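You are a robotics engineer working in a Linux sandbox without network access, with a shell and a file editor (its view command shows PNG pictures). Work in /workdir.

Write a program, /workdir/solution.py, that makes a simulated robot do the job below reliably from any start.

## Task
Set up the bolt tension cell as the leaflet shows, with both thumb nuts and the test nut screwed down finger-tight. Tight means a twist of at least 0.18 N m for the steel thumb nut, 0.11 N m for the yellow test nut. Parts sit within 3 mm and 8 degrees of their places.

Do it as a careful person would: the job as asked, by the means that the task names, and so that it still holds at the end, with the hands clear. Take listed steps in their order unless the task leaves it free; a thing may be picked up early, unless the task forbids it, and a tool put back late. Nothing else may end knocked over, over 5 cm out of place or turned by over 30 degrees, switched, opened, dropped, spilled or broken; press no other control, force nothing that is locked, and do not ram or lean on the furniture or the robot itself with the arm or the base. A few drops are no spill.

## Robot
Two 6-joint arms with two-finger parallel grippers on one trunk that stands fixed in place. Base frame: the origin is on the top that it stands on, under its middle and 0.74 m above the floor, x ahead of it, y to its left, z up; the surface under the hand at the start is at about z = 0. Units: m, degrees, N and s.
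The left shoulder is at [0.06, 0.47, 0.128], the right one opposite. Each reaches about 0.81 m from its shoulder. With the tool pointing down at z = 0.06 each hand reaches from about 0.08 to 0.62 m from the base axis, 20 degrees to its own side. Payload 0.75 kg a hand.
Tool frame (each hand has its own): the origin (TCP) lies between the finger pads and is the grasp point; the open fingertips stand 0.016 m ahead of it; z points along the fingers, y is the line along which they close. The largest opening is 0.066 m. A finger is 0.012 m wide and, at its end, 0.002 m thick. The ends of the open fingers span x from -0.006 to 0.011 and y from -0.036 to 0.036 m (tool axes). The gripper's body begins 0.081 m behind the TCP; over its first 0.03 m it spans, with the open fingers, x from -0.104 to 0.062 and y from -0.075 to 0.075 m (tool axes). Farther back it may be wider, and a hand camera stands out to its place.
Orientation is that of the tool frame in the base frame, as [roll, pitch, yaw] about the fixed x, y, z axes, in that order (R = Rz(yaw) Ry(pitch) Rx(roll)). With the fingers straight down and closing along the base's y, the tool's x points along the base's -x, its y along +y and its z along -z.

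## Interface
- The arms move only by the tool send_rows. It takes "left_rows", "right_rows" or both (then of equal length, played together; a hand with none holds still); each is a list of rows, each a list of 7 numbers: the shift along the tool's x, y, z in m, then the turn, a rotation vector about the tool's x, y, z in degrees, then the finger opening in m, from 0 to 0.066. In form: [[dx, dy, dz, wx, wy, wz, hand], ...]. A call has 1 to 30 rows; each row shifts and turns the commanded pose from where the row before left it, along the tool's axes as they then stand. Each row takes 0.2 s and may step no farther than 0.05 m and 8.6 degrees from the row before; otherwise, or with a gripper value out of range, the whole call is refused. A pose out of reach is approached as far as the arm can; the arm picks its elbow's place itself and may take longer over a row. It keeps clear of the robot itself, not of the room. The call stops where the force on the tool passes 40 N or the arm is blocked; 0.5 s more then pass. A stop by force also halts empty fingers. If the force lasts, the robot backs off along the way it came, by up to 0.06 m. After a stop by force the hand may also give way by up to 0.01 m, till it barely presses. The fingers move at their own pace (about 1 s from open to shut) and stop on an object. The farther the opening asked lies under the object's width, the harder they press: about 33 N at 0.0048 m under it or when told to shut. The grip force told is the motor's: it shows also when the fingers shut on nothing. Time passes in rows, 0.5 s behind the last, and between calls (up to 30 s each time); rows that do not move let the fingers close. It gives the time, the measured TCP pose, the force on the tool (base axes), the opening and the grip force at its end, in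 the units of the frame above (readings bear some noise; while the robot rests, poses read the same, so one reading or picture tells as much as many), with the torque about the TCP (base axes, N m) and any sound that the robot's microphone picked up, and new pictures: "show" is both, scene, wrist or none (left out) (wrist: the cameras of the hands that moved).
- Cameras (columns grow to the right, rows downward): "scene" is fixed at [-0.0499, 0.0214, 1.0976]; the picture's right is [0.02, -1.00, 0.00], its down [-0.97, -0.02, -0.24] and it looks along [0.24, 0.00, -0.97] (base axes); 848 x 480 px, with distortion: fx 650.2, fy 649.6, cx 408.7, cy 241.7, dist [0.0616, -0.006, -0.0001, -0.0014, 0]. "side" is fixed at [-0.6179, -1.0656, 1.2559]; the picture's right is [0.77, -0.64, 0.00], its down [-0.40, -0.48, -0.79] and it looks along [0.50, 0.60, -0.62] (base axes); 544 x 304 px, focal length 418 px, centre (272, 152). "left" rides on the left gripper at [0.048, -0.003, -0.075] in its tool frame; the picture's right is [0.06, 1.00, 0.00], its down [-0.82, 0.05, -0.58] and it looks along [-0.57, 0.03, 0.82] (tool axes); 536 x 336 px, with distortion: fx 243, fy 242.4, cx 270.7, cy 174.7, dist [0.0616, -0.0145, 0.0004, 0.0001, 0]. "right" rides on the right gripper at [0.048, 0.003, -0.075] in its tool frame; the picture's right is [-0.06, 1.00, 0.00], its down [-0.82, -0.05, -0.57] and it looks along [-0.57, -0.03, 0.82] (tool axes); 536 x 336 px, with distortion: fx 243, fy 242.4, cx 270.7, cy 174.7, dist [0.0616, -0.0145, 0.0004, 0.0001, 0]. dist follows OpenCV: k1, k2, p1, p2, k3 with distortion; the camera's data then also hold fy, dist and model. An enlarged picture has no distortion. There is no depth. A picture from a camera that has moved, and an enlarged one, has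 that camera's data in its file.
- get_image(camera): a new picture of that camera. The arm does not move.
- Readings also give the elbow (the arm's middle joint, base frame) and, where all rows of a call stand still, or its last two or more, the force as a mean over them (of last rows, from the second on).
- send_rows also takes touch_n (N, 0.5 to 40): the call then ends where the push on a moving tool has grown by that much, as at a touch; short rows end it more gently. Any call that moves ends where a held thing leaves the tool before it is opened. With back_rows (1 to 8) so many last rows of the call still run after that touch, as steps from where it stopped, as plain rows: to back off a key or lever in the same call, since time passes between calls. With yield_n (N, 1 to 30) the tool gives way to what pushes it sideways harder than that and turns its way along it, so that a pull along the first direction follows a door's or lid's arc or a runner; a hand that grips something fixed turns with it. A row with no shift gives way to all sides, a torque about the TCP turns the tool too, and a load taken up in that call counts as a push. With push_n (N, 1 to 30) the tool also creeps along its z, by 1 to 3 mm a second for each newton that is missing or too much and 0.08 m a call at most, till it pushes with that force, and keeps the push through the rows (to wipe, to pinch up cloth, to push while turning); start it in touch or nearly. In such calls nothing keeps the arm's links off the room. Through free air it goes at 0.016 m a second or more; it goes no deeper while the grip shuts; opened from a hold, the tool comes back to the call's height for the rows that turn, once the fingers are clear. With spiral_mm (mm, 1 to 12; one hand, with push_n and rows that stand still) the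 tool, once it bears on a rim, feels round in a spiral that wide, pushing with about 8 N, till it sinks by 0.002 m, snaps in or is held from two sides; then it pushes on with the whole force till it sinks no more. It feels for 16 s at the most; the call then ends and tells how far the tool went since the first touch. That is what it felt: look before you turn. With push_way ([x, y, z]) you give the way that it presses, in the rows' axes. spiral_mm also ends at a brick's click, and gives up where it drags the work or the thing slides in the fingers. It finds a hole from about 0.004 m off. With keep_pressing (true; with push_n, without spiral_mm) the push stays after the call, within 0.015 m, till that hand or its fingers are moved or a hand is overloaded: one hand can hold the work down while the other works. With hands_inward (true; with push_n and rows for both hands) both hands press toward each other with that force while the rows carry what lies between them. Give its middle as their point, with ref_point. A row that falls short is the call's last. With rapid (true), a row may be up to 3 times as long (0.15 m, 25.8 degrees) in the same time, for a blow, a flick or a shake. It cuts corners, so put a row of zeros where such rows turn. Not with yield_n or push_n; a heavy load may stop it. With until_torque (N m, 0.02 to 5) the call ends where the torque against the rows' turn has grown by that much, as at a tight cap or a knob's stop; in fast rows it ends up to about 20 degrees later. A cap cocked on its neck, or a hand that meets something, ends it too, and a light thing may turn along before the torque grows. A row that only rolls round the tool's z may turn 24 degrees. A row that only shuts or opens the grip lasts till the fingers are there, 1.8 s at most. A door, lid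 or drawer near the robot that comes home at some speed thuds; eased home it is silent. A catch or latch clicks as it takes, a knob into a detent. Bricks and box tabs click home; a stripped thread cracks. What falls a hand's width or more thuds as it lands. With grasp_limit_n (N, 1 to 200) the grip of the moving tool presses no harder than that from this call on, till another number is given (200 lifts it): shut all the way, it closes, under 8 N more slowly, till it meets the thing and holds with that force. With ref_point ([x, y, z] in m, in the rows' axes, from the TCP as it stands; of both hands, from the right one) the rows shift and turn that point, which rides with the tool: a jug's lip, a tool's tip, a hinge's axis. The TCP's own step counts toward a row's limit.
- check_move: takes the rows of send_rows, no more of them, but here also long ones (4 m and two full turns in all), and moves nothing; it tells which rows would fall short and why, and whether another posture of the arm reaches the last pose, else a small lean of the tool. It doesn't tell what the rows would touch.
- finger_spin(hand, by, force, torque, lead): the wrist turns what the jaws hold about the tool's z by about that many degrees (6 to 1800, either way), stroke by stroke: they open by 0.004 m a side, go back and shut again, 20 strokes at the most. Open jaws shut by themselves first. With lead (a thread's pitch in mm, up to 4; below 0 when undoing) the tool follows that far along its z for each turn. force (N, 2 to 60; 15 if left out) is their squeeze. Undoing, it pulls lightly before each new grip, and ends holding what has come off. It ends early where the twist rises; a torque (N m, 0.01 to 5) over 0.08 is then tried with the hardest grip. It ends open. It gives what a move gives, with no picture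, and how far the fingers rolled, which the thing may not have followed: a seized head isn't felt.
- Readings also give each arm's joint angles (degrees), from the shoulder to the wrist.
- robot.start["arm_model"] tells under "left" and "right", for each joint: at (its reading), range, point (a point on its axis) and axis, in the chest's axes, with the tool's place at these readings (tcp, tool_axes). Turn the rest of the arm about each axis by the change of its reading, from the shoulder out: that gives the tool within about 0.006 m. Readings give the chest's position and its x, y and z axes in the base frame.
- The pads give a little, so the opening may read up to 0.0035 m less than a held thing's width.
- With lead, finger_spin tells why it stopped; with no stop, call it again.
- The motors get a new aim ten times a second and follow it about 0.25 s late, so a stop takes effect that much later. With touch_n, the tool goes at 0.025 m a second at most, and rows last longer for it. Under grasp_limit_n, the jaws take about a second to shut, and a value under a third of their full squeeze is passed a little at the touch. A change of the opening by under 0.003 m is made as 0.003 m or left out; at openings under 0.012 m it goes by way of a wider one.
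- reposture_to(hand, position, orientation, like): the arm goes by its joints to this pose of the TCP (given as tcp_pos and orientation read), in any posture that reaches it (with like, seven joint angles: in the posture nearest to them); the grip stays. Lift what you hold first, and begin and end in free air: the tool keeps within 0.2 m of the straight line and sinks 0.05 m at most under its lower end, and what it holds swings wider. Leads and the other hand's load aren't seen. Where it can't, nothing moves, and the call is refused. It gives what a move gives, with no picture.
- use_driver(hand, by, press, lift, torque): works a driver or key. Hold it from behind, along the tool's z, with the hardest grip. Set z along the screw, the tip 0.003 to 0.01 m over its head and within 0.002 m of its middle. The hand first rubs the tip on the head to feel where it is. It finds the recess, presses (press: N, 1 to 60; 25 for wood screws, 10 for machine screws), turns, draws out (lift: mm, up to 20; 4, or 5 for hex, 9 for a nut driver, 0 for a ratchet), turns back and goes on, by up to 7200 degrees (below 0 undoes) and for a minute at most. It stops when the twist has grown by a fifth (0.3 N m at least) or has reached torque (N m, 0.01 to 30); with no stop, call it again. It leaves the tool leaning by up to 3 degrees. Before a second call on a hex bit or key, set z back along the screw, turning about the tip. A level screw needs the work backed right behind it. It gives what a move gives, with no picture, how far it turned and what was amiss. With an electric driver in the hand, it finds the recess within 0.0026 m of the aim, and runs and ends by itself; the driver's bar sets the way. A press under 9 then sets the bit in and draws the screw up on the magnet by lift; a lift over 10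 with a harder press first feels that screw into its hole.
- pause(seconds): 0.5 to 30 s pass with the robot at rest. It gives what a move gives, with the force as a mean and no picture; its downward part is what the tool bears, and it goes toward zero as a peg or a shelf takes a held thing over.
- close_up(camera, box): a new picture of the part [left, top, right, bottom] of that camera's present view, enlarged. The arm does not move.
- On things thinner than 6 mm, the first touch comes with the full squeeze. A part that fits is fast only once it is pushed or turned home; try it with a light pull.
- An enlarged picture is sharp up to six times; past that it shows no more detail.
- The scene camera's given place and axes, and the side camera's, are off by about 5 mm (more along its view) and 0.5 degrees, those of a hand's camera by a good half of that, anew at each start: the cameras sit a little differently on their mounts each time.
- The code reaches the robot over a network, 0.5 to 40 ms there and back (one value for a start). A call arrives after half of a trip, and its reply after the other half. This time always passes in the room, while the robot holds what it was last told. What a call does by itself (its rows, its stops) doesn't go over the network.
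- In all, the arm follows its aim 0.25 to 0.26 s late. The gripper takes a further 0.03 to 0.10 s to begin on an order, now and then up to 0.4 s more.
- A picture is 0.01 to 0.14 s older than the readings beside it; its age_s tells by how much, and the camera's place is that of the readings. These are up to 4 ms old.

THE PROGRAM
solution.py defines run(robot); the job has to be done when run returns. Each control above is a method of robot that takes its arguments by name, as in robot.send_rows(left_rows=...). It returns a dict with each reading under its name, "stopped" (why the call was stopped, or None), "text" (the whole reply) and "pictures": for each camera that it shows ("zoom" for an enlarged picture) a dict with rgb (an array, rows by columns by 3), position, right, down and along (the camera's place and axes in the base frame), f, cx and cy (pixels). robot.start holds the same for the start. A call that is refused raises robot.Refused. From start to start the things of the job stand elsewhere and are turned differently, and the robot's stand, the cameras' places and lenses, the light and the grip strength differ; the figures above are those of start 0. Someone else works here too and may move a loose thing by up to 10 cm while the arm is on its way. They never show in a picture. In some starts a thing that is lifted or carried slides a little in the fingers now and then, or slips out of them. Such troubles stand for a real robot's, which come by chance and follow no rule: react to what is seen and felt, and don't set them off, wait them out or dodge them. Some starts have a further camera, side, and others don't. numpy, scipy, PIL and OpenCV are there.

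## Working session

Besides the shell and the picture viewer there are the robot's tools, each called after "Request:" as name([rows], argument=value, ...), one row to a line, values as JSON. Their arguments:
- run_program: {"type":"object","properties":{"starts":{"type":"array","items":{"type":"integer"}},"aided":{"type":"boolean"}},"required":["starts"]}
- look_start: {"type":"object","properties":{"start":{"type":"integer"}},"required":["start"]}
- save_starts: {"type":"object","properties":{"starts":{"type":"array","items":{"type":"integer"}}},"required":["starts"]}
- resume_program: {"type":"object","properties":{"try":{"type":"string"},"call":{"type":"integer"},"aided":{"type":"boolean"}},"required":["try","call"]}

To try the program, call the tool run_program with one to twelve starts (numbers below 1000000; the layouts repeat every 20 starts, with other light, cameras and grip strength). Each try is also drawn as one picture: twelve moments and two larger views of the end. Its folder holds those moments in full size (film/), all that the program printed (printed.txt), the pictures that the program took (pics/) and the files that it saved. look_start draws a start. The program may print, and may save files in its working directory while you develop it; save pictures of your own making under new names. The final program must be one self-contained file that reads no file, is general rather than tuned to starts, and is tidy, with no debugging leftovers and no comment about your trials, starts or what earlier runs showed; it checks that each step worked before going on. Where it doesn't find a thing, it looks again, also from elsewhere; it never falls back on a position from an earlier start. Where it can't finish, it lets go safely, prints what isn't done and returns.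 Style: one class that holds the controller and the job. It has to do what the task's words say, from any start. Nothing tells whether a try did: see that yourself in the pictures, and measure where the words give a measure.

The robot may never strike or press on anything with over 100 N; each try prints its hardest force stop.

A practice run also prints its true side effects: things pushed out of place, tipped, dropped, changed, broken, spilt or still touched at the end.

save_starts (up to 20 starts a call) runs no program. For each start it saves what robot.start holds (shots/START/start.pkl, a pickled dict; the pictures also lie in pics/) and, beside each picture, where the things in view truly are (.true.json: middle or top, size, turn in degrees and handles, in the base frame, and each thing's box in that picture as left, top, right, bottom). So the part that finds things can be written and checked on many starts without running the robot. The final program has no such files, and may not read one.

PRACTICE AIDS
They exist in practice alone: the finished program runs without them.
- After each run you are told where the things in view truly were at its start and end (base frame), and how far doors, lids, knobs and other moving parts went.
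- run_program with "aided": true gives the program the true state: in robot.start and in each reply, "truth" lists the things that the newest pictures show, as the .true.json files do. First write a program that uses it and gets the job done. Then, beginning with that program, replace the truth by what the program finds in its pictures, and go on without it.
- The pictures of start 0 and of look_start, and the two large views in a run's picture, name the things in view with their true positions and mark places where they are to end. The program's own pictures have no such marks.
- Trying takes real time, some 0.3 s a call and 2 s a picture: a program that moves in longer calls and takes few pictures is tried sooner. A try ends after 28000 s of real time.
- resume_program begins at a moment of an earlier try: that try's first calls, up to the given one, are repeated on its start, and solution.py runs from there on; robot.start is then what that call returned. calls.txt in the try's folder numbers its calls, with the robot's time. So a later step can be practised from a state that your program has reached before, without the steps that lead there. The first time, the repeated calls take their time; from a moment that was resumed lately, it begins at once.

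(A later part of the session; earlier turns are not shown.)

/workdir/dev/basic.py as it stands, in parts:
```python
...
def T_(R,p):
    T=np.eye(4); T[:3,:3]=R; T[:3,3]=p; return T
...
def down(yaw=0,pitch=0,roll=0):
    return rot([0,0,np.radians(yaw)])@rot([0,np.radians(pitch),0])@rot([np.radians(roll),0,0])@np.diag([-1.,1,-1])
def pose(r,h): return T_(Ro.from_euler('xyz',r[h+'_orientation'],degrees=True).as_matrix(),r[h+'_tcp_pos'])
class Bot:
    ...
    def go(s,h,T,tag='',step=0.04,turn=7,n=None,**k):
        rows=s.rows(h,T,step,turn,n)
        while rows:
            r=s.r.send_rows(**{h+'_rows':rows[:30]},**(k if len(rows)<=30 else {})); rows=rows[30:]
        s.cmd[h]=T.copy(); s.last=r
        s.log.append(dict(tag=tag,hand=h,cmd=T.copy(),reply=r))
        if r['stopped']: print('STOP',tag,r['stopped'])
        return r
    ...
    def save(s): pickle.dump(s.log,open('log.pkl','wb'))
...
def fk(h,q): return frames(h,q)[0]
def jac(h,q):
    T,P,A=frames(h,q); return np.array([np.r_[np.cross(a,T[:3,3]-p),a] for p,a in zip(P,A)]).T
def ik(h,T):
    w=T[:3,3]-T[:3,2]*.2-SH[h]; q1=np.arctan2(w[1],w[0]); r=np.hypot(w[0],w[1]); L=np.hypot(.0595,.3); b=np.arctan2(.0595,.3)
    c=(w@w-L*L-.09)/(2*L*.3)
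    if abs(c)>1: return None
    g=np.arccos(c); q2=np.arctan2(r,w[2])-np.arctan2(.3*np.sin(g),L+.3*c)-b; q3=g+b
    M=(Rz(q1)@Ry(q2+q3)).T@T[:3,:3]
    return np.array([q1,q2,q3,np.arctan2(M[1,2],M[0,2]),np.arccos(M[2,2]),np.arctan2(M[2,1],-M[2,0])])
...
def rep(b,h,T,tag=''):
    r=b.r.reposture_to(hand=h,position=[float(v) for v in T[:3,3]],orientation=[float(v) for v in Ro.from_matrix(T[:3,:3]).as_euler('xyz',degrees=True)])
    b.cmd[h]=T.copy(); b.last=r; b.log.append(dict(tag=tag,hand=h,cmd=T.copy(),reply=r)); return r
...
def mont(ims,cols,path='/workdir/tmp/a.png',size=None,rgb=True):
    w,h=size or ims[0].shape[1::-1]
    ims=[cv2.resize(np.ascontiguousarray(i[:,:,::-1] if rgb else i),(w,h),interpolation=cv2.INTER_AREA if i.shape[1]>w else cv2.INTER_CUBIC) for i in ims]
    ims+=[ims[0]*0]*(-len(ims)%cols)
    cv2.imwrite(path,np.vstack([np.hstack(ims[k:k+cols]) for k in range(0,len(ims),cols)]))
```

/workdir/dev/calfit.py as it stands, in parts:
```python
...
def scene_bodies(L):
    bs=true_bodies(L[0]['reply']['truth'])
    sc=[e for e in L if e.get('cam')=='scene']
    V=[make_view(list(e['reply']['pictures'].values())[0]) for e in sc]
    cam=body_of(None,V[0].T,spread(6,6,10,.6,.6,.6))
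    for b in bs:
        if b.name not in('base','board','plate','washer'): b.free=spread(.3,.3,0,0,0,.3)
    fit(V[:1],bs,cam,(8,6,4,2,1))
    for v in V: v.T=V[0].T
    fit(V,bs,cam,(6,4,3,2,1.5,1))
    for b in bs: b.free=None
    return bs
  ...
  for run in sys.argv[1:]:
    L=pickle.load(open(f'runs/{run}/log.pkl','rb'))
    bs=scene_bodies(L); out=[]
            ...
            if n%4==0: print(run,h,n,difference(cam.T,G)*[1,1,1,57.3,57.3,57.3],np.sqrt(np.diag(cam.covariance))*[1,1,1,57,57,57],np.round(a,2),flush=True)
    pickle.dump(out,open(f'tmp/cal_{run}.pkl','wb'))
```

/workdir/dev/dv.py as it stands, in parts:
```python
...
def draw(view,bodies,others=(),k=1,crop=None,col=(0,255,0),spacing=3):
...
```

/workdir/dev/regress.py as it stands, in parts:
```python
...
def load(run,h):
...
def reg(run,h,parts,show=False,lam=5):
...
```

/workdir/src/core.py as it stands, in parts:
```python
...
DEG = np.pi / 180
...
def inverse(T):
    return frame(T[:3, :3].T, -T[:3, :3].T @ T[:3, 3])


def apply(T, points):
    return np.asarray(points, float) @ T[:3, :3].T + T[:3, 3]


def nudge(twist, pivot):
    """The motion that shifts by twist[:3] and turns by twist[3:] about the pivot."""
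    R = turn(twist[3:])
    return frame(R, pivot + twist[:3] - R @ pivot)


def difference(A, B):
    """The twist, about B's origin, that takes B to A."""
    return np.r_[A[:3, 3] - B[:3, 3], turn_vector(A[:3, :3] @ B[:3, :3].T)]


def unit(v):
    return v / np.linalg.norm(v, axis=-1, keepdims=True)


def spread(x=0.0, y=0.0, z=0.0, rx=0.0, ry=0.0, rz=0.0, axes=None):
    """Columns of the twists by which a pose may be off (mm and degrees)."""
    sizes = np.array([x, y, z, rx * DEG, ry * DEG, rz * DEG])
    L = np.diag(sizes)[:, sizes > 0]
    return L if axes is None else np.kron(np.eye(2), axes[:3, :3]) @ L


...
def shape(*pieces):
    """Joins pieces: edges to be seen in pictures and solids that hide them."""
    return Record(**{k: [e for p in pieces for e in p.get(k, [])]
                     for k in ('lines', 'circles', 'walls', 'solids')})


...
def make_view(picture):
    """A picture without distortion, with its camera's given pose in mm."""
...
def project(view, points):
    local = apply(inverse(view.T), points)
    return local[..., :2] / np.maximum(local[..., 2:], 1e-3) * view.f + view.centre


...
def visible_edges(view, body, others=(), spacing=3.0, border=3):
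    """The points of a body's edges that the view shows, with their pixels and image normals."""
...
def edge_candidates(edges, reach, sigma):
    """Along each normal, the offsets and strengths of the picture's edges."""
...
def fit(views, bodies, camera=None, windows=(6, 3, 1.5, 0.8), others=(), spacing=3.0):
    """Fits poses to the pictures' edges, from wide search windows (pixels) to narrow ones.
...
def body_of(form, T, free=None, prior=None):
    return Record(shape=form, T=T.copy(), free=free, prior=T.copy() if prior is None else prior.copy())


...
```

```bash
cd /workdir; cat > dev/dims.py <<'EOF'
from dv import *
def group_keys(body,view):
    eye=apply(inverse(body.T),view.T[:3,3]); keys=[]; s=body.shape
    for a,b in s.lines:
        if abs(a[2]-b[2])<1e-6:
            w=unit(b-a); n=a-w*(a@w); n[2]=0; keys.append((('line',round(float(np.linalg.norm(n)),2),round(float(a[2]),2)),('dir',unit(n))))
        else: keys.append((('post',round(float(np.hypot(*a[:2])),2),0),('rad',np.zeros(3))))
    for at,r,z0,z1 in s.walls:
        if np.linalg.norm(eye[:2]-at)>1.2*r: keys+=[(('wall',r,0),('rad',np.r_[at,0]))]*2
    for c,r in s.circles: keys.append((('circ',round(float(r),2),round(float(c[2]),2)),('rad',c)))
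    return keys
def accumulate(acc,views,bodies,camera=None,others=(),width=0.8,names=None):
    """normal equations for per-edge (dr,dz), poses marginalised"""
    movers=[b for b in [camera]+list(bodies) if b is not None and b.free is not None]
    starts=np.cumsum([0]+[m.free.shape[1] for m in movers]); spans={id(m):slice(a,b) for m,a,b in zip(movers,starts,starts[1:])}
    rows=[];idx=acc.setdefault('idx',{}); N=400; n0=starts[-1]
    H=np.zeros((n0+N,n0+N)); g=np.zeros(n0+N); H[:n0,:n0]=np.eye(n0)
    g[:n0]=np.concatenate([np.linalg.pinv(m.free)@difference(m.prior,m.T) for m in movers])
    for v in views:
      for b in bodies:
        e=visible_edges(v,b,[*bodies,*others])
        if not len(e.pixels): continue
        pl,st=edge_candidates(e,3*width,0.8); bel=st*np.exp(-.5*(pl/width)**2); tot=bel.sum(1); miss=(bel*pl).sum(1)/(tot+1e-9)
        w=tot/(tot+.2)/np.sqrt(1+np.bincount(e.groups)[e.groups]/12)
        P=apply(b.T,e.local); loc=apply(inverse(v.T),P); fl=loc[:,:2]/loc[:,2:]
        sl=np.c_[e.normals,-(e.normals*fl).sum(1)]*v.f/loc[:,2:]@v.T[:3,:3].T
        J=np.zeros((len(P),n0+N))
        for m,sg in((b,1),(camera,-1)):
            if id(m) in spans: J[:,spans[id(m)]]=sg*np.c_[sl,np.cross(P-m.T[:3,3],sl)]@m.free
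        keys=group_keys(b,v); sb=sl@b.T[:3,:3]
        if names is None or b.name in names:
          for gi in np.unique(e.groups):
            k,(kind,c)=keys[gi]; j=idx.setdefault((b.name,)+k,2*len(idx))+n0; s=e.groups==gi
            o=np.tile(c,(s.sum(),1)) if kind=='dir' else unit((e.local[s]-c)*[1,1,0])
            J[s,j]=(sb[s]*o).sum(1); J[s,j+1]=sb[s,2]
            t=acc.setdefault('stat',{}).setdefault((b.name,)+k,[0,0]); t[0]+=(tot[s]/(tot[s]+.2)).sum(); t[1]+=s.sum()
        H+=J.T@(J*w[:,None]); g+=J.T@(w*miss)
    K=H[n0:,:n0]@np.linalg.inv(H[:n0,:n0])
    acc['H']=acc.get('H',0)+H[n0:,n0:]-K@H[:n0,n0:]; acc['g']=acc.get('g',0)+g[n0:]-K@g[:n0]
def report(acc,fixed=(),prior=1.0):
    H=acc['H']+np.eye(400)/prior**2
    for k,j in acc['idx'].items():
        for f in fixed:
            if k==f[:-1]: H[j+f[-1],j+f[-1]]+=1e9
    x=np.linalg.solve(H,acc['g']); s=np.sqrt(np.diag(np.linalg.inv(H)))
    for k,j in sorted(acc['idx'].items()):
        t=acc['stat'][k]
        if t[1]>30: print('%-34s r %7.2f (%.2f)  z %7.2f (%.2f)  seen %.2f n %d'%(k,k[2]+x[j],s[j],k[3]+x[j+1],s[j+1],t[0]/t[1],t[1]))
EOF
cat > tmp/a.py <<'EOF'
from dims import *
from calfit import scene_bodies
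acc={}
for run in('006_start3','006_start12','006_start17'):
    L=pickle.load(open(f'runs/{run}/log.pkl','rb')); bs=scene_bodies(L)
    D=pickle.load(open(f'tmp/cal_{run}.pkl','rb'))
    for h in('left','right'):
        Dh=[d for d in D if d['h']==h]; V=[make_view(L[d['i']]['reply']['pictures']['zoom']) for d in Dh]
        m=cv2.dilate((np.percentile([v.rgb.max(2) for v in V],85,axis=0)<75).astype(np.uint8),np.ones((7,7)))>0
        for d,v in list(zip(Dh,V))[:22]:
            v.mask=lambda P,px,T:m[px[:,1].astype(int),px[:,0].astype(int)]
            v.T=d['T']; cam=body_of(None,v.T,spread(10,10,10,4,4,4))
            fit([v],bs,cam,(3,2,1.2))
            accumulate(acc,[v],bs,cam,width=1.2,names=('base','board','plate','washer')); v.cache.clear()
report(acc,[('board','line',130.0,12.0,1),('base','line',80.0,32.0,0)])
EOF
time ./py tmp/a.py
```

```text
('base', 'circ', 3.0, 89.0)        r    2.70 (0.02)  z   88.76 (0.06)  seen 0.77 n 2190
('base', 'line', 15.5, 32.0)       r   15.32 (0.02)  z   31.76 (0.08)  seen 0.87 n 3943
('base', 'line', 19.5, 32.0)       r   19.36 (0.02)  z   32.13 (0.09)  seen 0.88 n 3059
('base', 'line', 45.0, 32.0)       r   45.02 (0.01)  z   33.42 (0.06)  seen 0.87 n 14125
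('base', 'line', 80.0, 32.0)       r   80.00 (0.00)  z   33.44 (0.05)  seen 0.85 n 6359
('base', 'wall', 4, 0)             r    3.84 (0.01)  z    0.00 (1.00)  seen 0.82 n 5802
('board', 'line', 130.0, 12.0)     r  129.85 (0.02)  z   12.00 (0.00)  seen 0.91 n 17361
('board', 'line', 400.0, 12.0)     r  399.88 (0.70)  z   12.08 (0.37)  seen 0.89 n 705
('plate', 'circ', 4.8, -5.0)       r    4.96 (0.48)  z   -5.49 (0.64)  seen 0.53 n 91
('plate', 'circ', 5.5, 5.0)        r    4.51 (0.04)  z    4.49 (0.07)  seen 0.82 n 1061
('plate', 'circ', 12.0, -5.0)      r   12.02 (0.31)  z   -5.15 (0.33)  seen 0.64 n 308
('plate', 'circ', 12.5, 5.0)       r   11.44 (0.05)  z    4.56 (0.08)  seen 0.87 n 910
('plate', 'line', 20.0, -5.0)      r   18.83 (0.11)  z   -7.07 (0.26)  seen 0.69 n 1775
('plate', 'line', 20.0, 5.0)       r   19.76 (0.03)  z    4.74 (0.06)  seen 0.87 n 3475
('plate', 'line', 70.0, -5.0)      r   69.47 (0.12)  z   -5.72 (0.19)  seen 0.73 n 937
('plate', 'line', 70.0, 5.0)       r   69.62 (0.05)  z    4.67 (0.08)  seen 0.89 n 1152
('plate', 'post', 72.8, 0)         r   72.77 (0.10)  z    0.00 (1.00)  seen 0.59 n 252
('washer', 'circ', 6.5, -1.4)      r    5.98 (0.12)  z    1.57 (0.25)  seen 0.77 n 319
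('washer', 'circ', 6.5, 1.4)       r    6.08 (0.04)  z    2.00 (0.10)  seen 0.92 n 659
('washer', 'circ', 7.1, -2.0)      r    7.23 (0.53)  z    0.18 (0.68)  seen 0.75 n 105
('washer', 'circ', 7.1, 2.0)       r    6.44 (0.04)  z    2.24 (0.10)  seen 0.89 n 715
('washer', 'circ', 13.0, -2.0)     r   13.17 (0.35)  z   -0.60 (0.53)  seen 0.78 n 278
('washer', 'circ', 13.0, 2.0)      r   13.50 (0.03)  z    1.69 (0.08)  seen 0.87 n 1354
('washer', 'circ', 13.5, -1.5)     r   13.81 (0.06)  z   -0.10 (0.16)  seen 0.85 n 781
('washer', 'circ', 13.5, 1.5)      r   13.62 (0.03)  z    1.52 (0.08)  seen 0.90 n 1408
('washer', 'wall', 13.5, 0)        r   13.75 (0.07)  z   -0.00 (1.00)  seen 0.93 n 116
real	0m21.925s
user	0m21.281s
sys	0m0.639s
```

```bash
cd /workdir; cat > solution.py <<'EOF'
import sys; sys.path.insert(0,'/workdir/dev')
from basic import *
np.set_printoptions(precision=2,suppress=True,linewidth=200)
def run(robot):
    b=Bot(robot); h='right'
    T=b.cmd['left'].copy(); T[2,3]+=0.005; rep(b,'left',T); b.go('left',T_(down(45),[0.25,0.68,0.25]))
    T=T_(down(30),[.31,-.06,.15]); rep(b,h,T)
    q0=ik(h,T); qc=q0.copy()
    def step(j,d,tag):
        qc[j]+=np.radians(d); r=b.go(h,fk(h,qc),tag,n=1); return np.degrees(ik(h,pose(r,h))-q0)
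    for j,s in enumerate((.15,.35,.3,.15,.2,.25)):
        out=[];oth=[]
        for d in [s]*9+[-s]*14+[s]*9:
            q=step(j,d,f'ramp{j}'); out.append(q[j]); oth.append(np.delete(q,j))
        print('joint',j,'step',s,np.array(out),'others ptp',np.ptp(oth,axis=0))
        step(j,-4*s,'back')
    b.save()
EOF
```

```text
(no output)
```

Request:
run_program(starts=[3])

```text
start 3: the program ran to its end; ended at 151 s after 201 calls; force stops 0; side effects: none; picture: runs/007_start3/film.png
truly, at the start (base frame, m): bolt head holder middle [0.193, -0.027, 0.024], turned 88.0 degrees; yellow test bolt middle [0.42, 0.163, 0.046], turned -161.0 degrees; load cell ring middle [0.365, 0.286, 0.023], turned 18.0 degrees; cell spacer sleeve middle [0.232, 0.029, 0.031], turned -40.0 degrees; cell spacer sleeve middle [0.224, -0.384, 0.031], turned -50.0 degrees; bearing plate middle [0.365, -0.235, 0.025], turned -90.0 degrees; brass bolt bush middle [0.342, 0.349, 0.024], turned 26.0 degrees; hardened washer middle [0.27, -0.185, 0.023], turned -90.0 degrees; steel thumb nut middle [0.295, 0.362, 0.02], turned 126.0 degrees; steel thumb nut middle [0.259, -0.327, 0.02], turned -42.0 degrees; yellow test nut middle [0.415, -0.266, 0.017], turned -95.0 degrees; tension cell base middle [0.31, -0.035, 0.05], turned -90.0 degrees; tension cell work board middle [0.31, -0.035, 0.013], turned -90.0 degrees; tension cell leaflet middle [0.545, -0.035, 0.133], turned -90.0 degrees
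truly, at the end (base frame, m): bolt head holder middle [0.193, -0.027, 0.024], turned 88.0 degrees; yellow test bolt middle [0.42, 0.163, 0.046], turned -161.0 degrees; load cell ring middle [0.365, 0.286, 0.023], turned 18.0 degrees; cell spacer sleeve middle [0.232, 0.029, 0.031], turned -40.0 degrees; cell spacer sleeve middle [0.224, -0.384, 0.031], turned -50.0 degrees; bearing plate middle [0.365, -0.235, 0.025], turned -90.0 degrees; brass bolt bush middle [0.342, 0.349, 0.024], turned 26.0 degrees; hardened washer middle [0.27, -0.185, 0.023], turned -90.0 degrees; steel thumb nut middle [0.295, 0.362, 0.02], turned 126.0 degrees; steel thumb nut middle [0.259, -0.327, 0.02], turned -42.0 degrees; tension cell base middle [0.31, -0.035, 0.05], turned -90.0 degrees; tension cell work board middle [0.31, -0.035, 0.013], turned -90.0 degrees; tension cell leaflet middle [0.545, -0.035, 0.133], turned -90.0 degrees
joint 0 step 0.15 [ 0.03  0.08  0.39  0.59  0.6   0.68  0.8   0.9   1.14  1.18  1.18  1.01  0.95  0.89  0.71  0.68  0.49  0.37  0.09 -0.13 -0.25 -0.35 -0.5  -0.51 -0.51 -0.51 -0.25 -0.23 -0.03  0.16  0.37  0.44] others ptp [0.42 0.73 0.22 0.67 0.37]
joint 1 step 0.35 [0.92 1.13 1.44 1.75 1.99 2.31 2.72 2.78 3.22 3.25 3.33 3.34 3.3  3.25 3.24 3.23 3.04 2.83 2.53 2.   1.62 1.21 1.04 0.97 0.95 0.97 0.97 0.94 0.96 0.98 1.05 1.36] others ptp [0.27 0.5  0.32 0.63 0.41]
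joint 2 step 0.3 [ 0.58  0.73  0.8   1.26  1.41  1.89  2.26  2.5   2.8   2.84  2.72  2.35  1.99  1.44  1.44  1.27  0.65  0.37 -0.25 -0.36 -0.43 -0.44 -1.04 -1.03 -1.   -0.48 -0.44 -0.02  0.7   0.67  0.78  1.19] others ptp [0.13 0.16 0.27 0.71 0.11]
joint 3 step 0.15 [ 0.06  0.06  0.06  0.28  0.46  0.68  0.68  0.86  0.86  0.86  0.86  0.86  0.86  0.63  0.63  0.58  0.36  0.36  0.13  0.04 -0.18 -0.45 -0.45 -0.45 -0.45 -0.45 -0.45 -0.28 -0.28  0.39  0.39  0.39] others ptp [0.23 0.12 0.81 0.29 0.31]
joint 4 step 0.2 [-0.04  0.6   0.63  0.9   0.87  0.92  1.09  1.67  1.98  1.98  1.86  1.87  1.58  1.6   1.12  1.13  0.79  0.79  0.41 -0.01 -0.14 -0.43 -0.6  -0.5  -0.53 -0.56 -0.21 -0.27  0.32  0.32  0.58  0.58] others ptp [0.22 0.23 0.52 0.35 0.77]
joint 5 step 0.25 [ 0.24  0.23  0.36  0.37  0.87  1.29  1.38  1.64  1.73  1.82  1.82  1.41  1.32  0.91  0.91  0.48  0.49  0.08 -0.31 -0.31 -0.62 -0.91 -0.92 -1.01 -1.02 -0.59 -0.59 -0.29 -0.28  0.02  0.42  0.81] others ptp [0.15 0.18 0.56 0.29 0.49]
```

```bash
cd /workdir; cat > tmp/a.py <<'EOF'
from basic import *
np.set_printoptions(precision=2,suppress=True,linewidth=200,floatmode='fixed',sign=' ')
L=pickle.load(open(f'runs/007_start3/log.pkl','rb')); h='right'
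q0=ik(h,T_(down(30),[.31,-.06,.15]))
for e in L:
    if e['tag'] in('ramp1','ramp5'):
        r=e['reply'];P=pose(r,h);q=ik(h,P); qc=ik(h,e['cmd'])
        tau=jac(h,q).T@np.r_[r[h+'_contact_force'],r[h+'_moment']]
        print(e['tag'],np.degrees(qc-q0)[int(e['tag'][-1])].round(2),np.degrees(q-q0),P[:3,3]*1000,tau)
EOF
./py tmp/a.py
```

```text
ramp1 0.35 [ 0.16  0.92  0.36  0.05  0.07 -0.05] [308.00 -60.40 140.50] [-0.38  0.67  1.85 -0.16  1.12  0.03]
ramp1 0.7 [ 0.16  1.13  0.18  0.01  0.16 -0.04] [308.30 -60.10 139.60] [-0.06  0.13  1.16 -0.06  0.93 -0.01]
ramp1 1.05 [ 0.17  1.44  0.28 -0.02  0.11 -0.04] [308.30 -60.30 136.50] [ 0.49 -0.01  0.84  0.22  0.82 -0.00]
ramp1 1.4 [ 0.14  1.75  0.20 -0.07  0.02 -0.07] [309.00 -59.90 134.30] [-0.15 -0.69  0.17 -0.02  0.57  0.04]
ramp1 1.75 [ 0.10  1.99  0.24  0.07  0.00 -0.23] [308.80 -59.90 132.10] [ 0.04 -0.59 -0.17 -0.01  0.23  0.00]
ramp1 2.1 [ 0.15  2.31  0.28  0.05  0.00  0.03] [308.40 -59.80 129.20] [ 0.00 -0.16  0.12  0.02  0.14 -0.02]
ramp1 2.45 [ 0.11  2.72  0.27  0.07  0.06  0.07] [308.60 -60.10 125.90] [ 0.24 -0.32  0.06  0.13  0.22  0.02]
ramp1 2.8 [ 0.09  2.78  0.43  0.07 -0.17  0.05] [308.80 -60.10 124.50] [ 0.06 -0.75 -0.63  0.01 -0.06  0.00]
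ramp1 3.15 [ 0.12  3.22  0.51 -0.00 -0.20  0.08] [308.60 -60.30 120.40] [-0.18 -0.27 -0.10 -0.09  0.07  0.00]
ramp1 2.8 [ 0.10  3.25  0.53  0.01 -0.02  0.05] [308.40 -61.00 120.10] [ 0.34  0.64  1.20  0.17  0.59  0.01]
ramp1 2.45 [ 0.07  3.33  0.40  0.05  0.11 -0.09] [308.50 -61.00 120.10] [ 0.25 -0.18  0.29  0.08  0.27  0.00]
ramp1 2.1 [ 0.06  3.34  0.38  0.05  0.12 -0.10] [308.60 -61.00 120.10] [ 0.17 -0.11 -0.15  0.06  0.02  0.00]
ramp1 1.75 [ 0.08  3.30  0.30 -0.00  0.16 -0.07] [308.70 -60.80 120.90] [-0.23  0.89  1.41 -0.08  0.62  0.03]
ramp1 1.4 [-0.07  3.25  0.27  0.08  0.19 -0.23] [309.60 -61.30 121.40] [ 0.18 -0.25 -0.48  0.06 -0.28  0.01]
ramp1 1.05 [-0.08  3.24  0.26 -0.06  0.17 -0.22] [310.10 -61.50 121.60] [-0.12  0.34 -0.15 -0.05 -0.36 -0.00]
ramp1 0.7 [-0.08  3.23  0.23 -0.06  0.21 -0.22] [310.10 -61.50 121.80] [-0.19  0.11 -0.51 -0.09 -0.47  0.01]
ramp1 0.35 [-0.10  3.04  0.15  0.07  0.30 -0.25] [309.90 -61.30 123.80] [ 0.12 -0.01 -0.54  0.05 -0.41 -0.00]
ramp1 0.0 [-0.08  2.83  0.18  0.02  0.38 -0.23] [309.70 -61.70 125.40] [-0.09  0.86  0.24 -0.04 -0.28  0.00]
ramp1 -0.35 [-0.09  2.53  0.20 -0.08  0.27 -0.21] [310.20 -61.60 127.80] [ 0.07  1.19  0.68  0.06 -0.09 -0.00]
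ramp1 -0.7 [-0.08  2.00  0.03 -0.15  0.43 -0.29] [310.40 -61.60 133.10] [ 0.45  0.34 -0.46  0.22 -0.54 -0.01]
ramp1 -1.05 [-0.10  1.62  0.09  0.01  0.21 -0.31] [310.30 -61.00 136.00] [ 0.42  0.57 -0.47  0.12 -0.71 -0.04]
ramp1 -1.4 [-0.08  1.21  0.22  0.05  0.13 -0.29] [309.90 -61.10 138.70] [ 0.17 -0.01 -0.86  0.03 -0.68  0.00]
ramp1 -1.75 [-0.08  1.04  0.12  0.09  0.27 -0.29] [309.70 -61.10 140.70] [-0.08  0.91  0.04 -0.06 -0.53 -0.01]
ramp1 -1.4 [-0.11  0.97  0.19  0.18  0.22 -0.33] [309.60 -61.20 140.90] [ 0.17 -0.35 -1.32  0.06 -0.87 -0.02]
ramp1 -1.05 [-0.07  0.95  0.20 -0.05  0.01 -0.27] [310.40 -60.90 141.00] [-0.16 -0.65 -1.56 -0.02 -0.90 -0.00]
ramp1 -0.7 [-0.04  0.97  0.21 -0.05 -0.01 -0.24] [310.20 -60.70 140.80] [-0.33 -0.30 -0.68 -0.13 -0.47  0.00]
ramp1 -0.35 [-0.01  0.97  0.22 -0.10 -0.12 -0.21] [310.30 -60.40 140.70] [ 0.22 -0.66 -1.47  0.10 -0.82  0.01]
ramp1 0.0 [-0.01  0.94  0.29 -0.10 -0.15 -0.21] [310.20 -60.50 140.60] [ 0.16 -0.54 -0.61  0.08 -0.28  0.03]
ramp1 0.35 [-0.01  0.96  0.26 -0.14 -0.01 -0.20] [310.10 -60.90 140.60] [-0.34  0.41  0.71 -0.10  0.32  0.02]
ramp1 0.7 [-0.01  0.98  0.23 -0.00  0.04 -0.22] [309.70 -60.70 140.60] [-0.37 -0.01  0.29 -0.16  0.19  0.01]
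ramp1 1.05 [-0.03  1.05  0.36 -0.00 -0.16 -0.23] [309.90 -60.60 139.30] [ 0.20 -0.68 -0.74  0.02 -0.18 -0.03]
ramp1 1.4 [-0.04  1.36  0.30  0.05 -0.10 -0.25] [309.90 -60.50 137.00] [ 0.24 -0.32 -0.52  0.10 -0.23  0.01]
ramp5 0.25 [ 0.04  1.39 -0.20 -0.11  0.47  0.24] [309.80 -60.40 139.40] [-0.42  0.29  0.58 -0.17  0.39  0.01]
ramp5 0.5 [ 0.03  1.45 -0.33 -0.11  0.54  0.23] [310.00 -60.20 139.60] [ 0.48  0.27  0.80  0.22  0.61  0.02]
ramp5 0.75 [-0.02  1.47 -0.39  0.12  0.57  0.36] [309.80 -59.90 139.70] [ 0.36  0.12  0.60  0.11  0.47  0.03]
ramp5 1.0 [-0.01  1.41 -0.31  0.07  0.46  0.37] [309.90 -59.90 139.80] [ 0.27  0.29  0.59  0.09  0.39 -0.01]
ramp5 1.25 [-0.02  1.38 -0.27  0.02  0.14  0.87] [310.60 -59.20 139.80] [ 0.06 -0.02  0.21  0.02  0.21 -0.03]
ramp5 1.5 [-0.02  1.43 -0.36 -0.15  0.29  1.29] [311.00 -59.60 139.90] [-0.14  0.14  0.80 -0.11  0.53 -0.01]
ramp5 1.75 [-0.02  1.41 -0.35 -0.14  0.29  1.38] [311.00 -59.70 140.00] [ 0.15  0.46  1.01  0.07  0.52  0.02]
ramp5 2.0 [-0.06  1.43 -0.44 -0.09  0.45  1.64] [311.00 -59.90 140.30] [-0.19  0.43  1.14 -0.07  0.67  0.01]
ramp5 2.25 [-0.05  1.47 -0.52  0.09  0.39  1.73] [310.70 -59.10 140.40] [ 0.26 -0.20 -0.64  0.05 -0.36 -0.01]
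ramp5 2.0 [-0.06  1.46 -0.50  0.13  0.23  1.82] [310.90 -58.70 140.30] [-0.26 -0.62 -0.78 -0.14 -0.24 -0.03]
ramp5 1.75 [-0.06  1.46 -0.50  0.13  0.23  1.82] [310.90 -58.70 140.30] [ 0.22  0.19  0.63  0.07  0.38  0.01]
ramp5 1.5 [-0.07  1.47 -0.51  0.12  0.24  1.41] [311.00 -58.70 140.30] [ 0.10 -0.02  0.26  0.05  0.19  0.04]
ramp5 1.25 [-0.07  1.48 -0.50  0.12  0.23  1.32] [311.00 -58.70 140.20] [ 0.09 -0.33 -0.48  0.03 -0.24  0.02]
ramp5 1.0 [-0.07  1.46 -0.47  0.11  0.22  0.91] [311.00 -58.80 140.20] [ 0.04  0.09  0.00 -0.01 -0.12  0.03]
ramp5 0.75 [-0.07  1.46 -0.47  0.11  0.22  0.91] [311.00 -58.80 140.20] [-0.26  0.24  0.14 -0.12 -0.04  0.02]
ramp5 0.5 [-0.10  1.49 -0.53  0.15  0.34  0.48] [311.00 -59.00 140.30] [ 0.35  0.28  0.86  0.13  0.50 -0.02]
ramp5 0.25 [-0.09  1.50 -0.56  0.15  0.35  0.49] [311.00 -58.90 140.30] [-0.30  0.40  0.72 -0.15  0.33 -0.01]
ramp5 0.0 [-0.10  1.52 -0.60  0.14  0.38  0.08] [311.10 -58.90 140.40] [ 0.10  0.46  0.76  0.03  0.37  0.01]
ramp5 -0.25 [-0.10  1.52 -0.60  0.13  0.38 -0.31] [311.10 -58.90 140.40] [-0.27  0.26  0.39 -0.12  0.15  0.01]
ramp5 -0.5 [-0.10  1.52 -0.60  0.13  0.38 -0.31] [311.10 -58.90 140.40] [-0.02  0.11  0.25 -0.00  0.14  0.01]
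ramp5 -0.75 [-0.10  1.53 -0.62  0.12  0.39 -0.62] [311.20 -58.90 140.40] [-0.09 -0.08 -0.09 -0.06 -0.06  0.01]
ramp5 -1.0 [-0.10  1.50 -0.56  0.12  0.35 -0.91] [311.10 -59.00 140.30] [-0.69 -0.92 -1.30 -0.32 -0.58  0.00]
ramp5 -1.25 [-0.10  1.48 -0.51  0.12  0.32 -0.92] [311.10 -59.10 140.20] [-0.02 -0.48 -0.78 -0.01 -0.39  0.02]
ramp5 -1.0 [-0.09  1.47 -0.48  0.11  0.30 -1.01] [311.00 -59.10 140.10] [ 0.00 -0.36 -0.37 -0.03 -0.14  0.00]
ramp5 -0.75 [-0.10  1.49 -0.49  0.11  0.30 -1.02] [311.10 -59.10 140.10] [ 0.14  0.39  0.56  0.05  0.25  0.02]
ramp5 -0.5 [-0.09  1.50 -0.54 -0.10  0.34 -0.59] [311.70 -59.40 140.20] [ 0.06 -0.38 -0.36  0.04 -0.08  0.01]
ramp5 -0.25 [-0.09  1.50 -0.52 -0.10  0.32 -0.59] [311.70 -59.40 140.10] [ 0.37  0.28  0.18  0.17  0.03 -0.02]
ramp5 0.0 [-0.10  1.50 -0.54 -0.09  0.34 -0.29] [311.70 -59.40 140.20] [ 0.12  0.51  1.13 -0.00  0.64 -0.05]
ramp5 0.25 [-0.08  1.55 -0.69 -0.13  0.58 -0.28] [311.60 -59.60 140.60] [-0.01  0.02  1.07 -0.03  0.84  0.01]
ramp5 0.5 [-0.09  1.55 -0.70 -0.13  0.60  0.02] [311.60 -59.60 140.70] [ 0.11  0.45  1.37  0.02  0.85 -0.01]
ramp5 0.75 [-0.08  1.56 -0.75 -0.12  0.63  0.42] [311.60 -59.50 140.80] [ 0.58  0.46  1.03  0.23  0.58 -0.03]
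ramp5 1.0 [-0.09  1.56 -0.75 -0.11  0.63  0.81] [311.60 -59.50 140.80] [ 0.21  0.07  0.33  0.09  0.23 -0.00]
```

```bash
cd /workdir
cat > dev/fing.py <<'EOF'
from dv import *
from regress import load,reg
from scipy.optimize import least_squares
data=[];Ms={}
for run in('3','12','17','23'):
    L=pickle.load(open(f'runs/006_start{run}/log.pkl','rb'))
    for h in('left','right'):
        D,M=load(run,h); Ms[h]=M
        _,_,x=reg(run,h,['mount','off','base','len','sagW','sagE','sagT'])
        print('   mount',x[:6],'off',x[6:12],'base',x[12:17],'len',x[17:19],'sag',x[19:])
        vs=[]
        for i,e in enumerate(L):
            if e['tag'] in('finger','finger2') and e.get('cam')==h:
                w=[l for l in L[:i] if 'hand' in l][-1]['reply'][h+'_grip_width']*1000
                if w>10: vs.append((make_view(e['reply']['pictures']['zoom']),w))
        data.append((run,h,vs,x[:6]))
print(Ms, [w for v,w in data[0][2]])
pickle.dump((data,Ms),open('tmp/fing.pkl','wb'))
EOF
./py dev/fing.py
```

```text
3 left  44 chi 5.3 tcp [0.55 0.46 0.76] rot [0.18 0.24 0.1 ]
   mount [-0.51 -0.33 -1.12  0.03  0.13 -0.17] off [-0.94 -0.68  0.85  2.72 -0.18 -0.46] base [-1.2  -0.86 -2.63  0.48 -0.4 ] len [0.35 0.28] sag [ 0.52 -0.81 -0.27 -0.31 -0.38]
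3 right  44 chi 4.2 tcp [0.5  0.46 0.53] rot [0.18 0.21 0.1 ]
   mount [-1.02 -0.05  1.13 -0.04  0.17  1.26] off [-0.26 -1.79  0.32  0.63 -1.97  1.26] base [-10.04   0.22  -3.83  -0.29   0.24] len [0.3  0.24] sag [ 1.31 -0.69 -1.21 -0.2  -0.16]
12 left  44 chi 4.9 tcp [0.63 0.66 0.57] rot [0.18 0.31 0.09]
   mount [-1.03  0.55 -4.16 -0.03  0.04 -0.07] off [-0.63 -0.17  0.26  1.45 -0.18  0.33] base [-1.83 -0.52 -1.19  0.21  0.2 ] len [ 0.35 -1.17] sag [ 0.09 -0.54 -0.18 -0.09 -0.55]
12 right  44 chi 4.5 tcp [0.61 0.27 0.67] rot [0.1  0.21 0.06]
   mount [ 0.32 -1.92 -2.22  0.07  0.14  0.19] off [-0.64 -0.93  1.21  1.64  1.72 -1.39] base [ 2.09 -0.4  -4.73 -0.29 -0.2 ] len [ 0.09 -0.39] sag [ 0.88 -1.7  -0.82 -0.41 -0.31]
17 left  44 chi 3.8 tcp [0.44 0.33 0.38] rot [0.13 0.14 0.14]
   mount [ 4.31  0.76 -4.64  0.18 -0.07  0.49] off [-0.64  1.32 -0.98  1.8  -0.6   1.31] base [-4.87 -1.16  0.56  0.14 -0.1 ] len [ 0.58 -0.44] sag [-0.85  0.47  0.8   0.18 -0.09]
17 right  44 chi 3.8 tcp [0.44 0.38 0.6 ] rot [0.1  0.14 0.06]
   mount [-1.89  0.78 -0.2  -0.21 -0.23 -1.1 ] off [ 0.06 -1.42  1.02  0.02  1.36 -0.37] base [ 3.79 -0.84 -2.37 -0.3  -0.39] len [0.65 0.08] sag [ 1.59 -0.93 -1.62 -0.11 -0.05]
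23 left  44 chi 5.4 tcp [0.5  0.62 0.63] rot [0.11 0.25 0.1 ]
   mount [ 1.36  0.64  0.79  0.43 -0.06 -0.61] off [-0.93  0.23  0.18  2.75 -0.17 -0.04] base [-0.8  -2.89 -0.73  0.5  -0.38] len [-0.18  0.14] sag [-0.33 -0.16  0.53 -0.08 -0.3 ]
23 right  44 chi 3.6 tcp [0.58 0.45 0.52] rot [0.09 0.15 0.06]
   mount [ 1.   -1.05 -2.64 -0.16  0.06  1.82] off [-0.25 -2.52  0.55  0.68 -2.04  0.89] base [-8.8  -1.02 -3.   -0.22  0.21] len [0.59 0.36] sag [ 2.06 -0.8  -2.02  0.06  0.1 ]
{'left': array([[  0.06,  -0.82,  -0.57,  47.62],
       [  1.  ,   0.05,   0.03,  -1.99],
       [  0.  ,  -0.58,   0.82, -74.49],
       [  0.  ,   0.  ,   0.  ,   1.  ]]), 'right': array([[ -0.06,  -0.82,  -0.57,  47.54],
       [  1.  ,  -0.05,  -0.03,   3.59],
       [  0.  ,  -0.57,   0.82, -75.89],
       [  0.  ,   0.  ,   0.  ,   1.  ]])} [66.0, 66.0, 43.9, 43.9, 22.1, 22.1]
```

```bash
cd /workdir; cat > dev/fing2.py <<'EOF'
from dv import *
from regress import load
from scipy.optimize import least_squares
data,_=pickle.load(open('tmp/fing.pkl','rb'))
Ms=[load(run,h)[1] for run,h,_,_ in data]
def ray(M,v,px): return M[:3,:3]@np.r_[(np.array(px)-v.centre)/v.f,1]
k=5; v=data[k][2][0][0]; M=Ms[k]
def aty(px,y): r=ray(M,v,px); return M[:3,3]+r*(y-M[1,3])/r[1]
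print(aty((180,122),-33),aty((185,144),-33),aty((350,113),33),aty((347,135),33),aty((119,335),-35),aty((437,335),35),aty((0,175),-65),aty((536,150),65))
g0=np.array([[6,0,16],[-6,0,16],[12,25,-20],[-12,2,-35]],float)
g0[0]=aty((350,113),33)-[0,33,0]; g0[1]=aty((347,135),33)-[0,33,0]; g0[2]=aty((430,128),50)-[0,33,0]; g0[3]=aty((420,297),35)-[0,33,0]
def lines(g,w):
    out=[]
    for s in(-1,1):
        P=(g+[0,w/2,0])*[1,s,1]; out+=[(P[0],P[1]),(P[0],P[2]),(P[1],P[3])]
    return out
def unpack(x): return x[:12].reshape(4,3),x[12:].reshape(-1,6)
x=np.r_[g0.ravel(),np.concatenate([np.r_[d[3][:3]-data[5][3][:3],0,0,0] for d in data])]
def cam(i,m): return nudge(m*[1,1,1,DEG,DEG,DEG],Ms[i][:3,3])@Ms[i]
for win in(12,8,5,3,2,1.5,1):
    g,m=unpack(x); obs=[]
    for i,(run,h,vs,_) in enumerate(data):
        for v,w in vs:
            v.T=cam(i,m[i]); b=body_of(shape({'lines':lines(g,w)}),np.eye(4)); e=visible_edges(v,b,spacing=4)
            pl,st=edge_candidates(e,2.5*win,1.2 if win>2 else .8); bel=st**2*np.exp(-.5*(pl/win)**2); j=bel.argmax(1); ok=bel.max(1)>.5
            px=e.pixels+e.normals*pl[np.arange(len(j)),j][:,None]
            obs.append((i,v,w,e.groups[ok],px[ok]))
    def res(x):
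        g,m=unpack(x); r=[]
        for i,v,w,gr,px in obs:
            v.T=cam(i,m[i]); E=project(v,np.array(lines(g,w))); n=unit((E[:,1]-E[:,0])@[[0,1],[-1,0]])
            r.append(((px-E[gr,0])*n[gr]).sum(1))
        r=np.concatenate(r); r=r/np.sqrt(1+(r/win)**2)
        return np.r_[r,((m[:,:3]-np.array([d[3][:3] for d in data]))/[.5,.5,1.5]).ravel(),(m[:,3:]/.3).ravel(),(g[2:,2]-g0[2:,2])*10]
    s=least_squares(res,x,max_nfev=6); x=s.x; print(win,np.median(abs(s.fun)))
g,m=unpack(x); print(g)
for d,mm in zip(data,m): print(d[0],d[1],mm,d[3])
ims=[]
for i in(0,5):
    for v,w in data[i][2][::2]+data[i][2][1::2]:
        v.T=cam(i,m[i]); ims.append(draw(v,[body_of(shape({'lines':lines(g,w)}),np.eye(4))]))
mont(ims[:9],3)
EOF
time ./py dev/fing2.py
```

```text
[ 11.35 -33.     9.84] [  2.71 -33.     8.58] [ 7.23 33.   19.27] [-2.69 33.   19.32] [-13.19 -35.   -51.74] [-13.93  35.   -53.07] [ 15.74 -65.   -27.43] [ 13.42  65.   -24.57]
12 0.22371418420694228
8 0.1987556806785531
5 0.18149939003075893
3 0.17438533809893422
2 0.1794813001579126
1.5 0.1763687941063849
1 0.17170520300011283
[[  8.45   0.06  15.33]
 [ -1.69  -0.13  14.75]
 [ 12.3   11.42  -6.47]
 [-23.67   6.1  -45.31]]
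3 left [-0.23 -0.21 -1.42 -0.22  0.08 -0.22] [-0.51 -0.33 -1.12  0.03  0.13 -0.17]
3 right [-0.89 -0.05  2.73  0.26  0.06 -0.02] [-1.02 -0.05  1.13 -0.04  0.17  1.26]
12 left [-0.67 -0.33 -4.76 -0.28  0.05 -0.26] [-1.03  0.55 -4.16 -0.03  0.04 -0.07]
12 right [ 0.44 -1.33 -0.38  0.28  0.12  0.48] [ 0.32 -1.92 -2.22  0.07  0.14  0.19]
17 left [ 4.38 -0.36 -6.23 -0.03  0.   -0.2 ] [ 4.31  0.76 -4.64  0.18 -0.07  0.49]
17 right [-1.97  2.2   0.62 -0.01 -0.16  0.16] [-1.89  0.78 -0.2  -0.21 -0.23 -1.1 ]
23 left [ 0.85 -0.01 -0.65  0.13 -0.09 -0.23] [ 1.36  0.64  0.79  0.43 -0.06 -0.61]
23 right [ 0.62 -2.64 -2.97  0.08 -0.08  0.21] [ 1.   -1.05 -2.64 -0.16  0.06  1.82]
real	0m6.921s
user	0m6.559s
sys	0m0.356s
```

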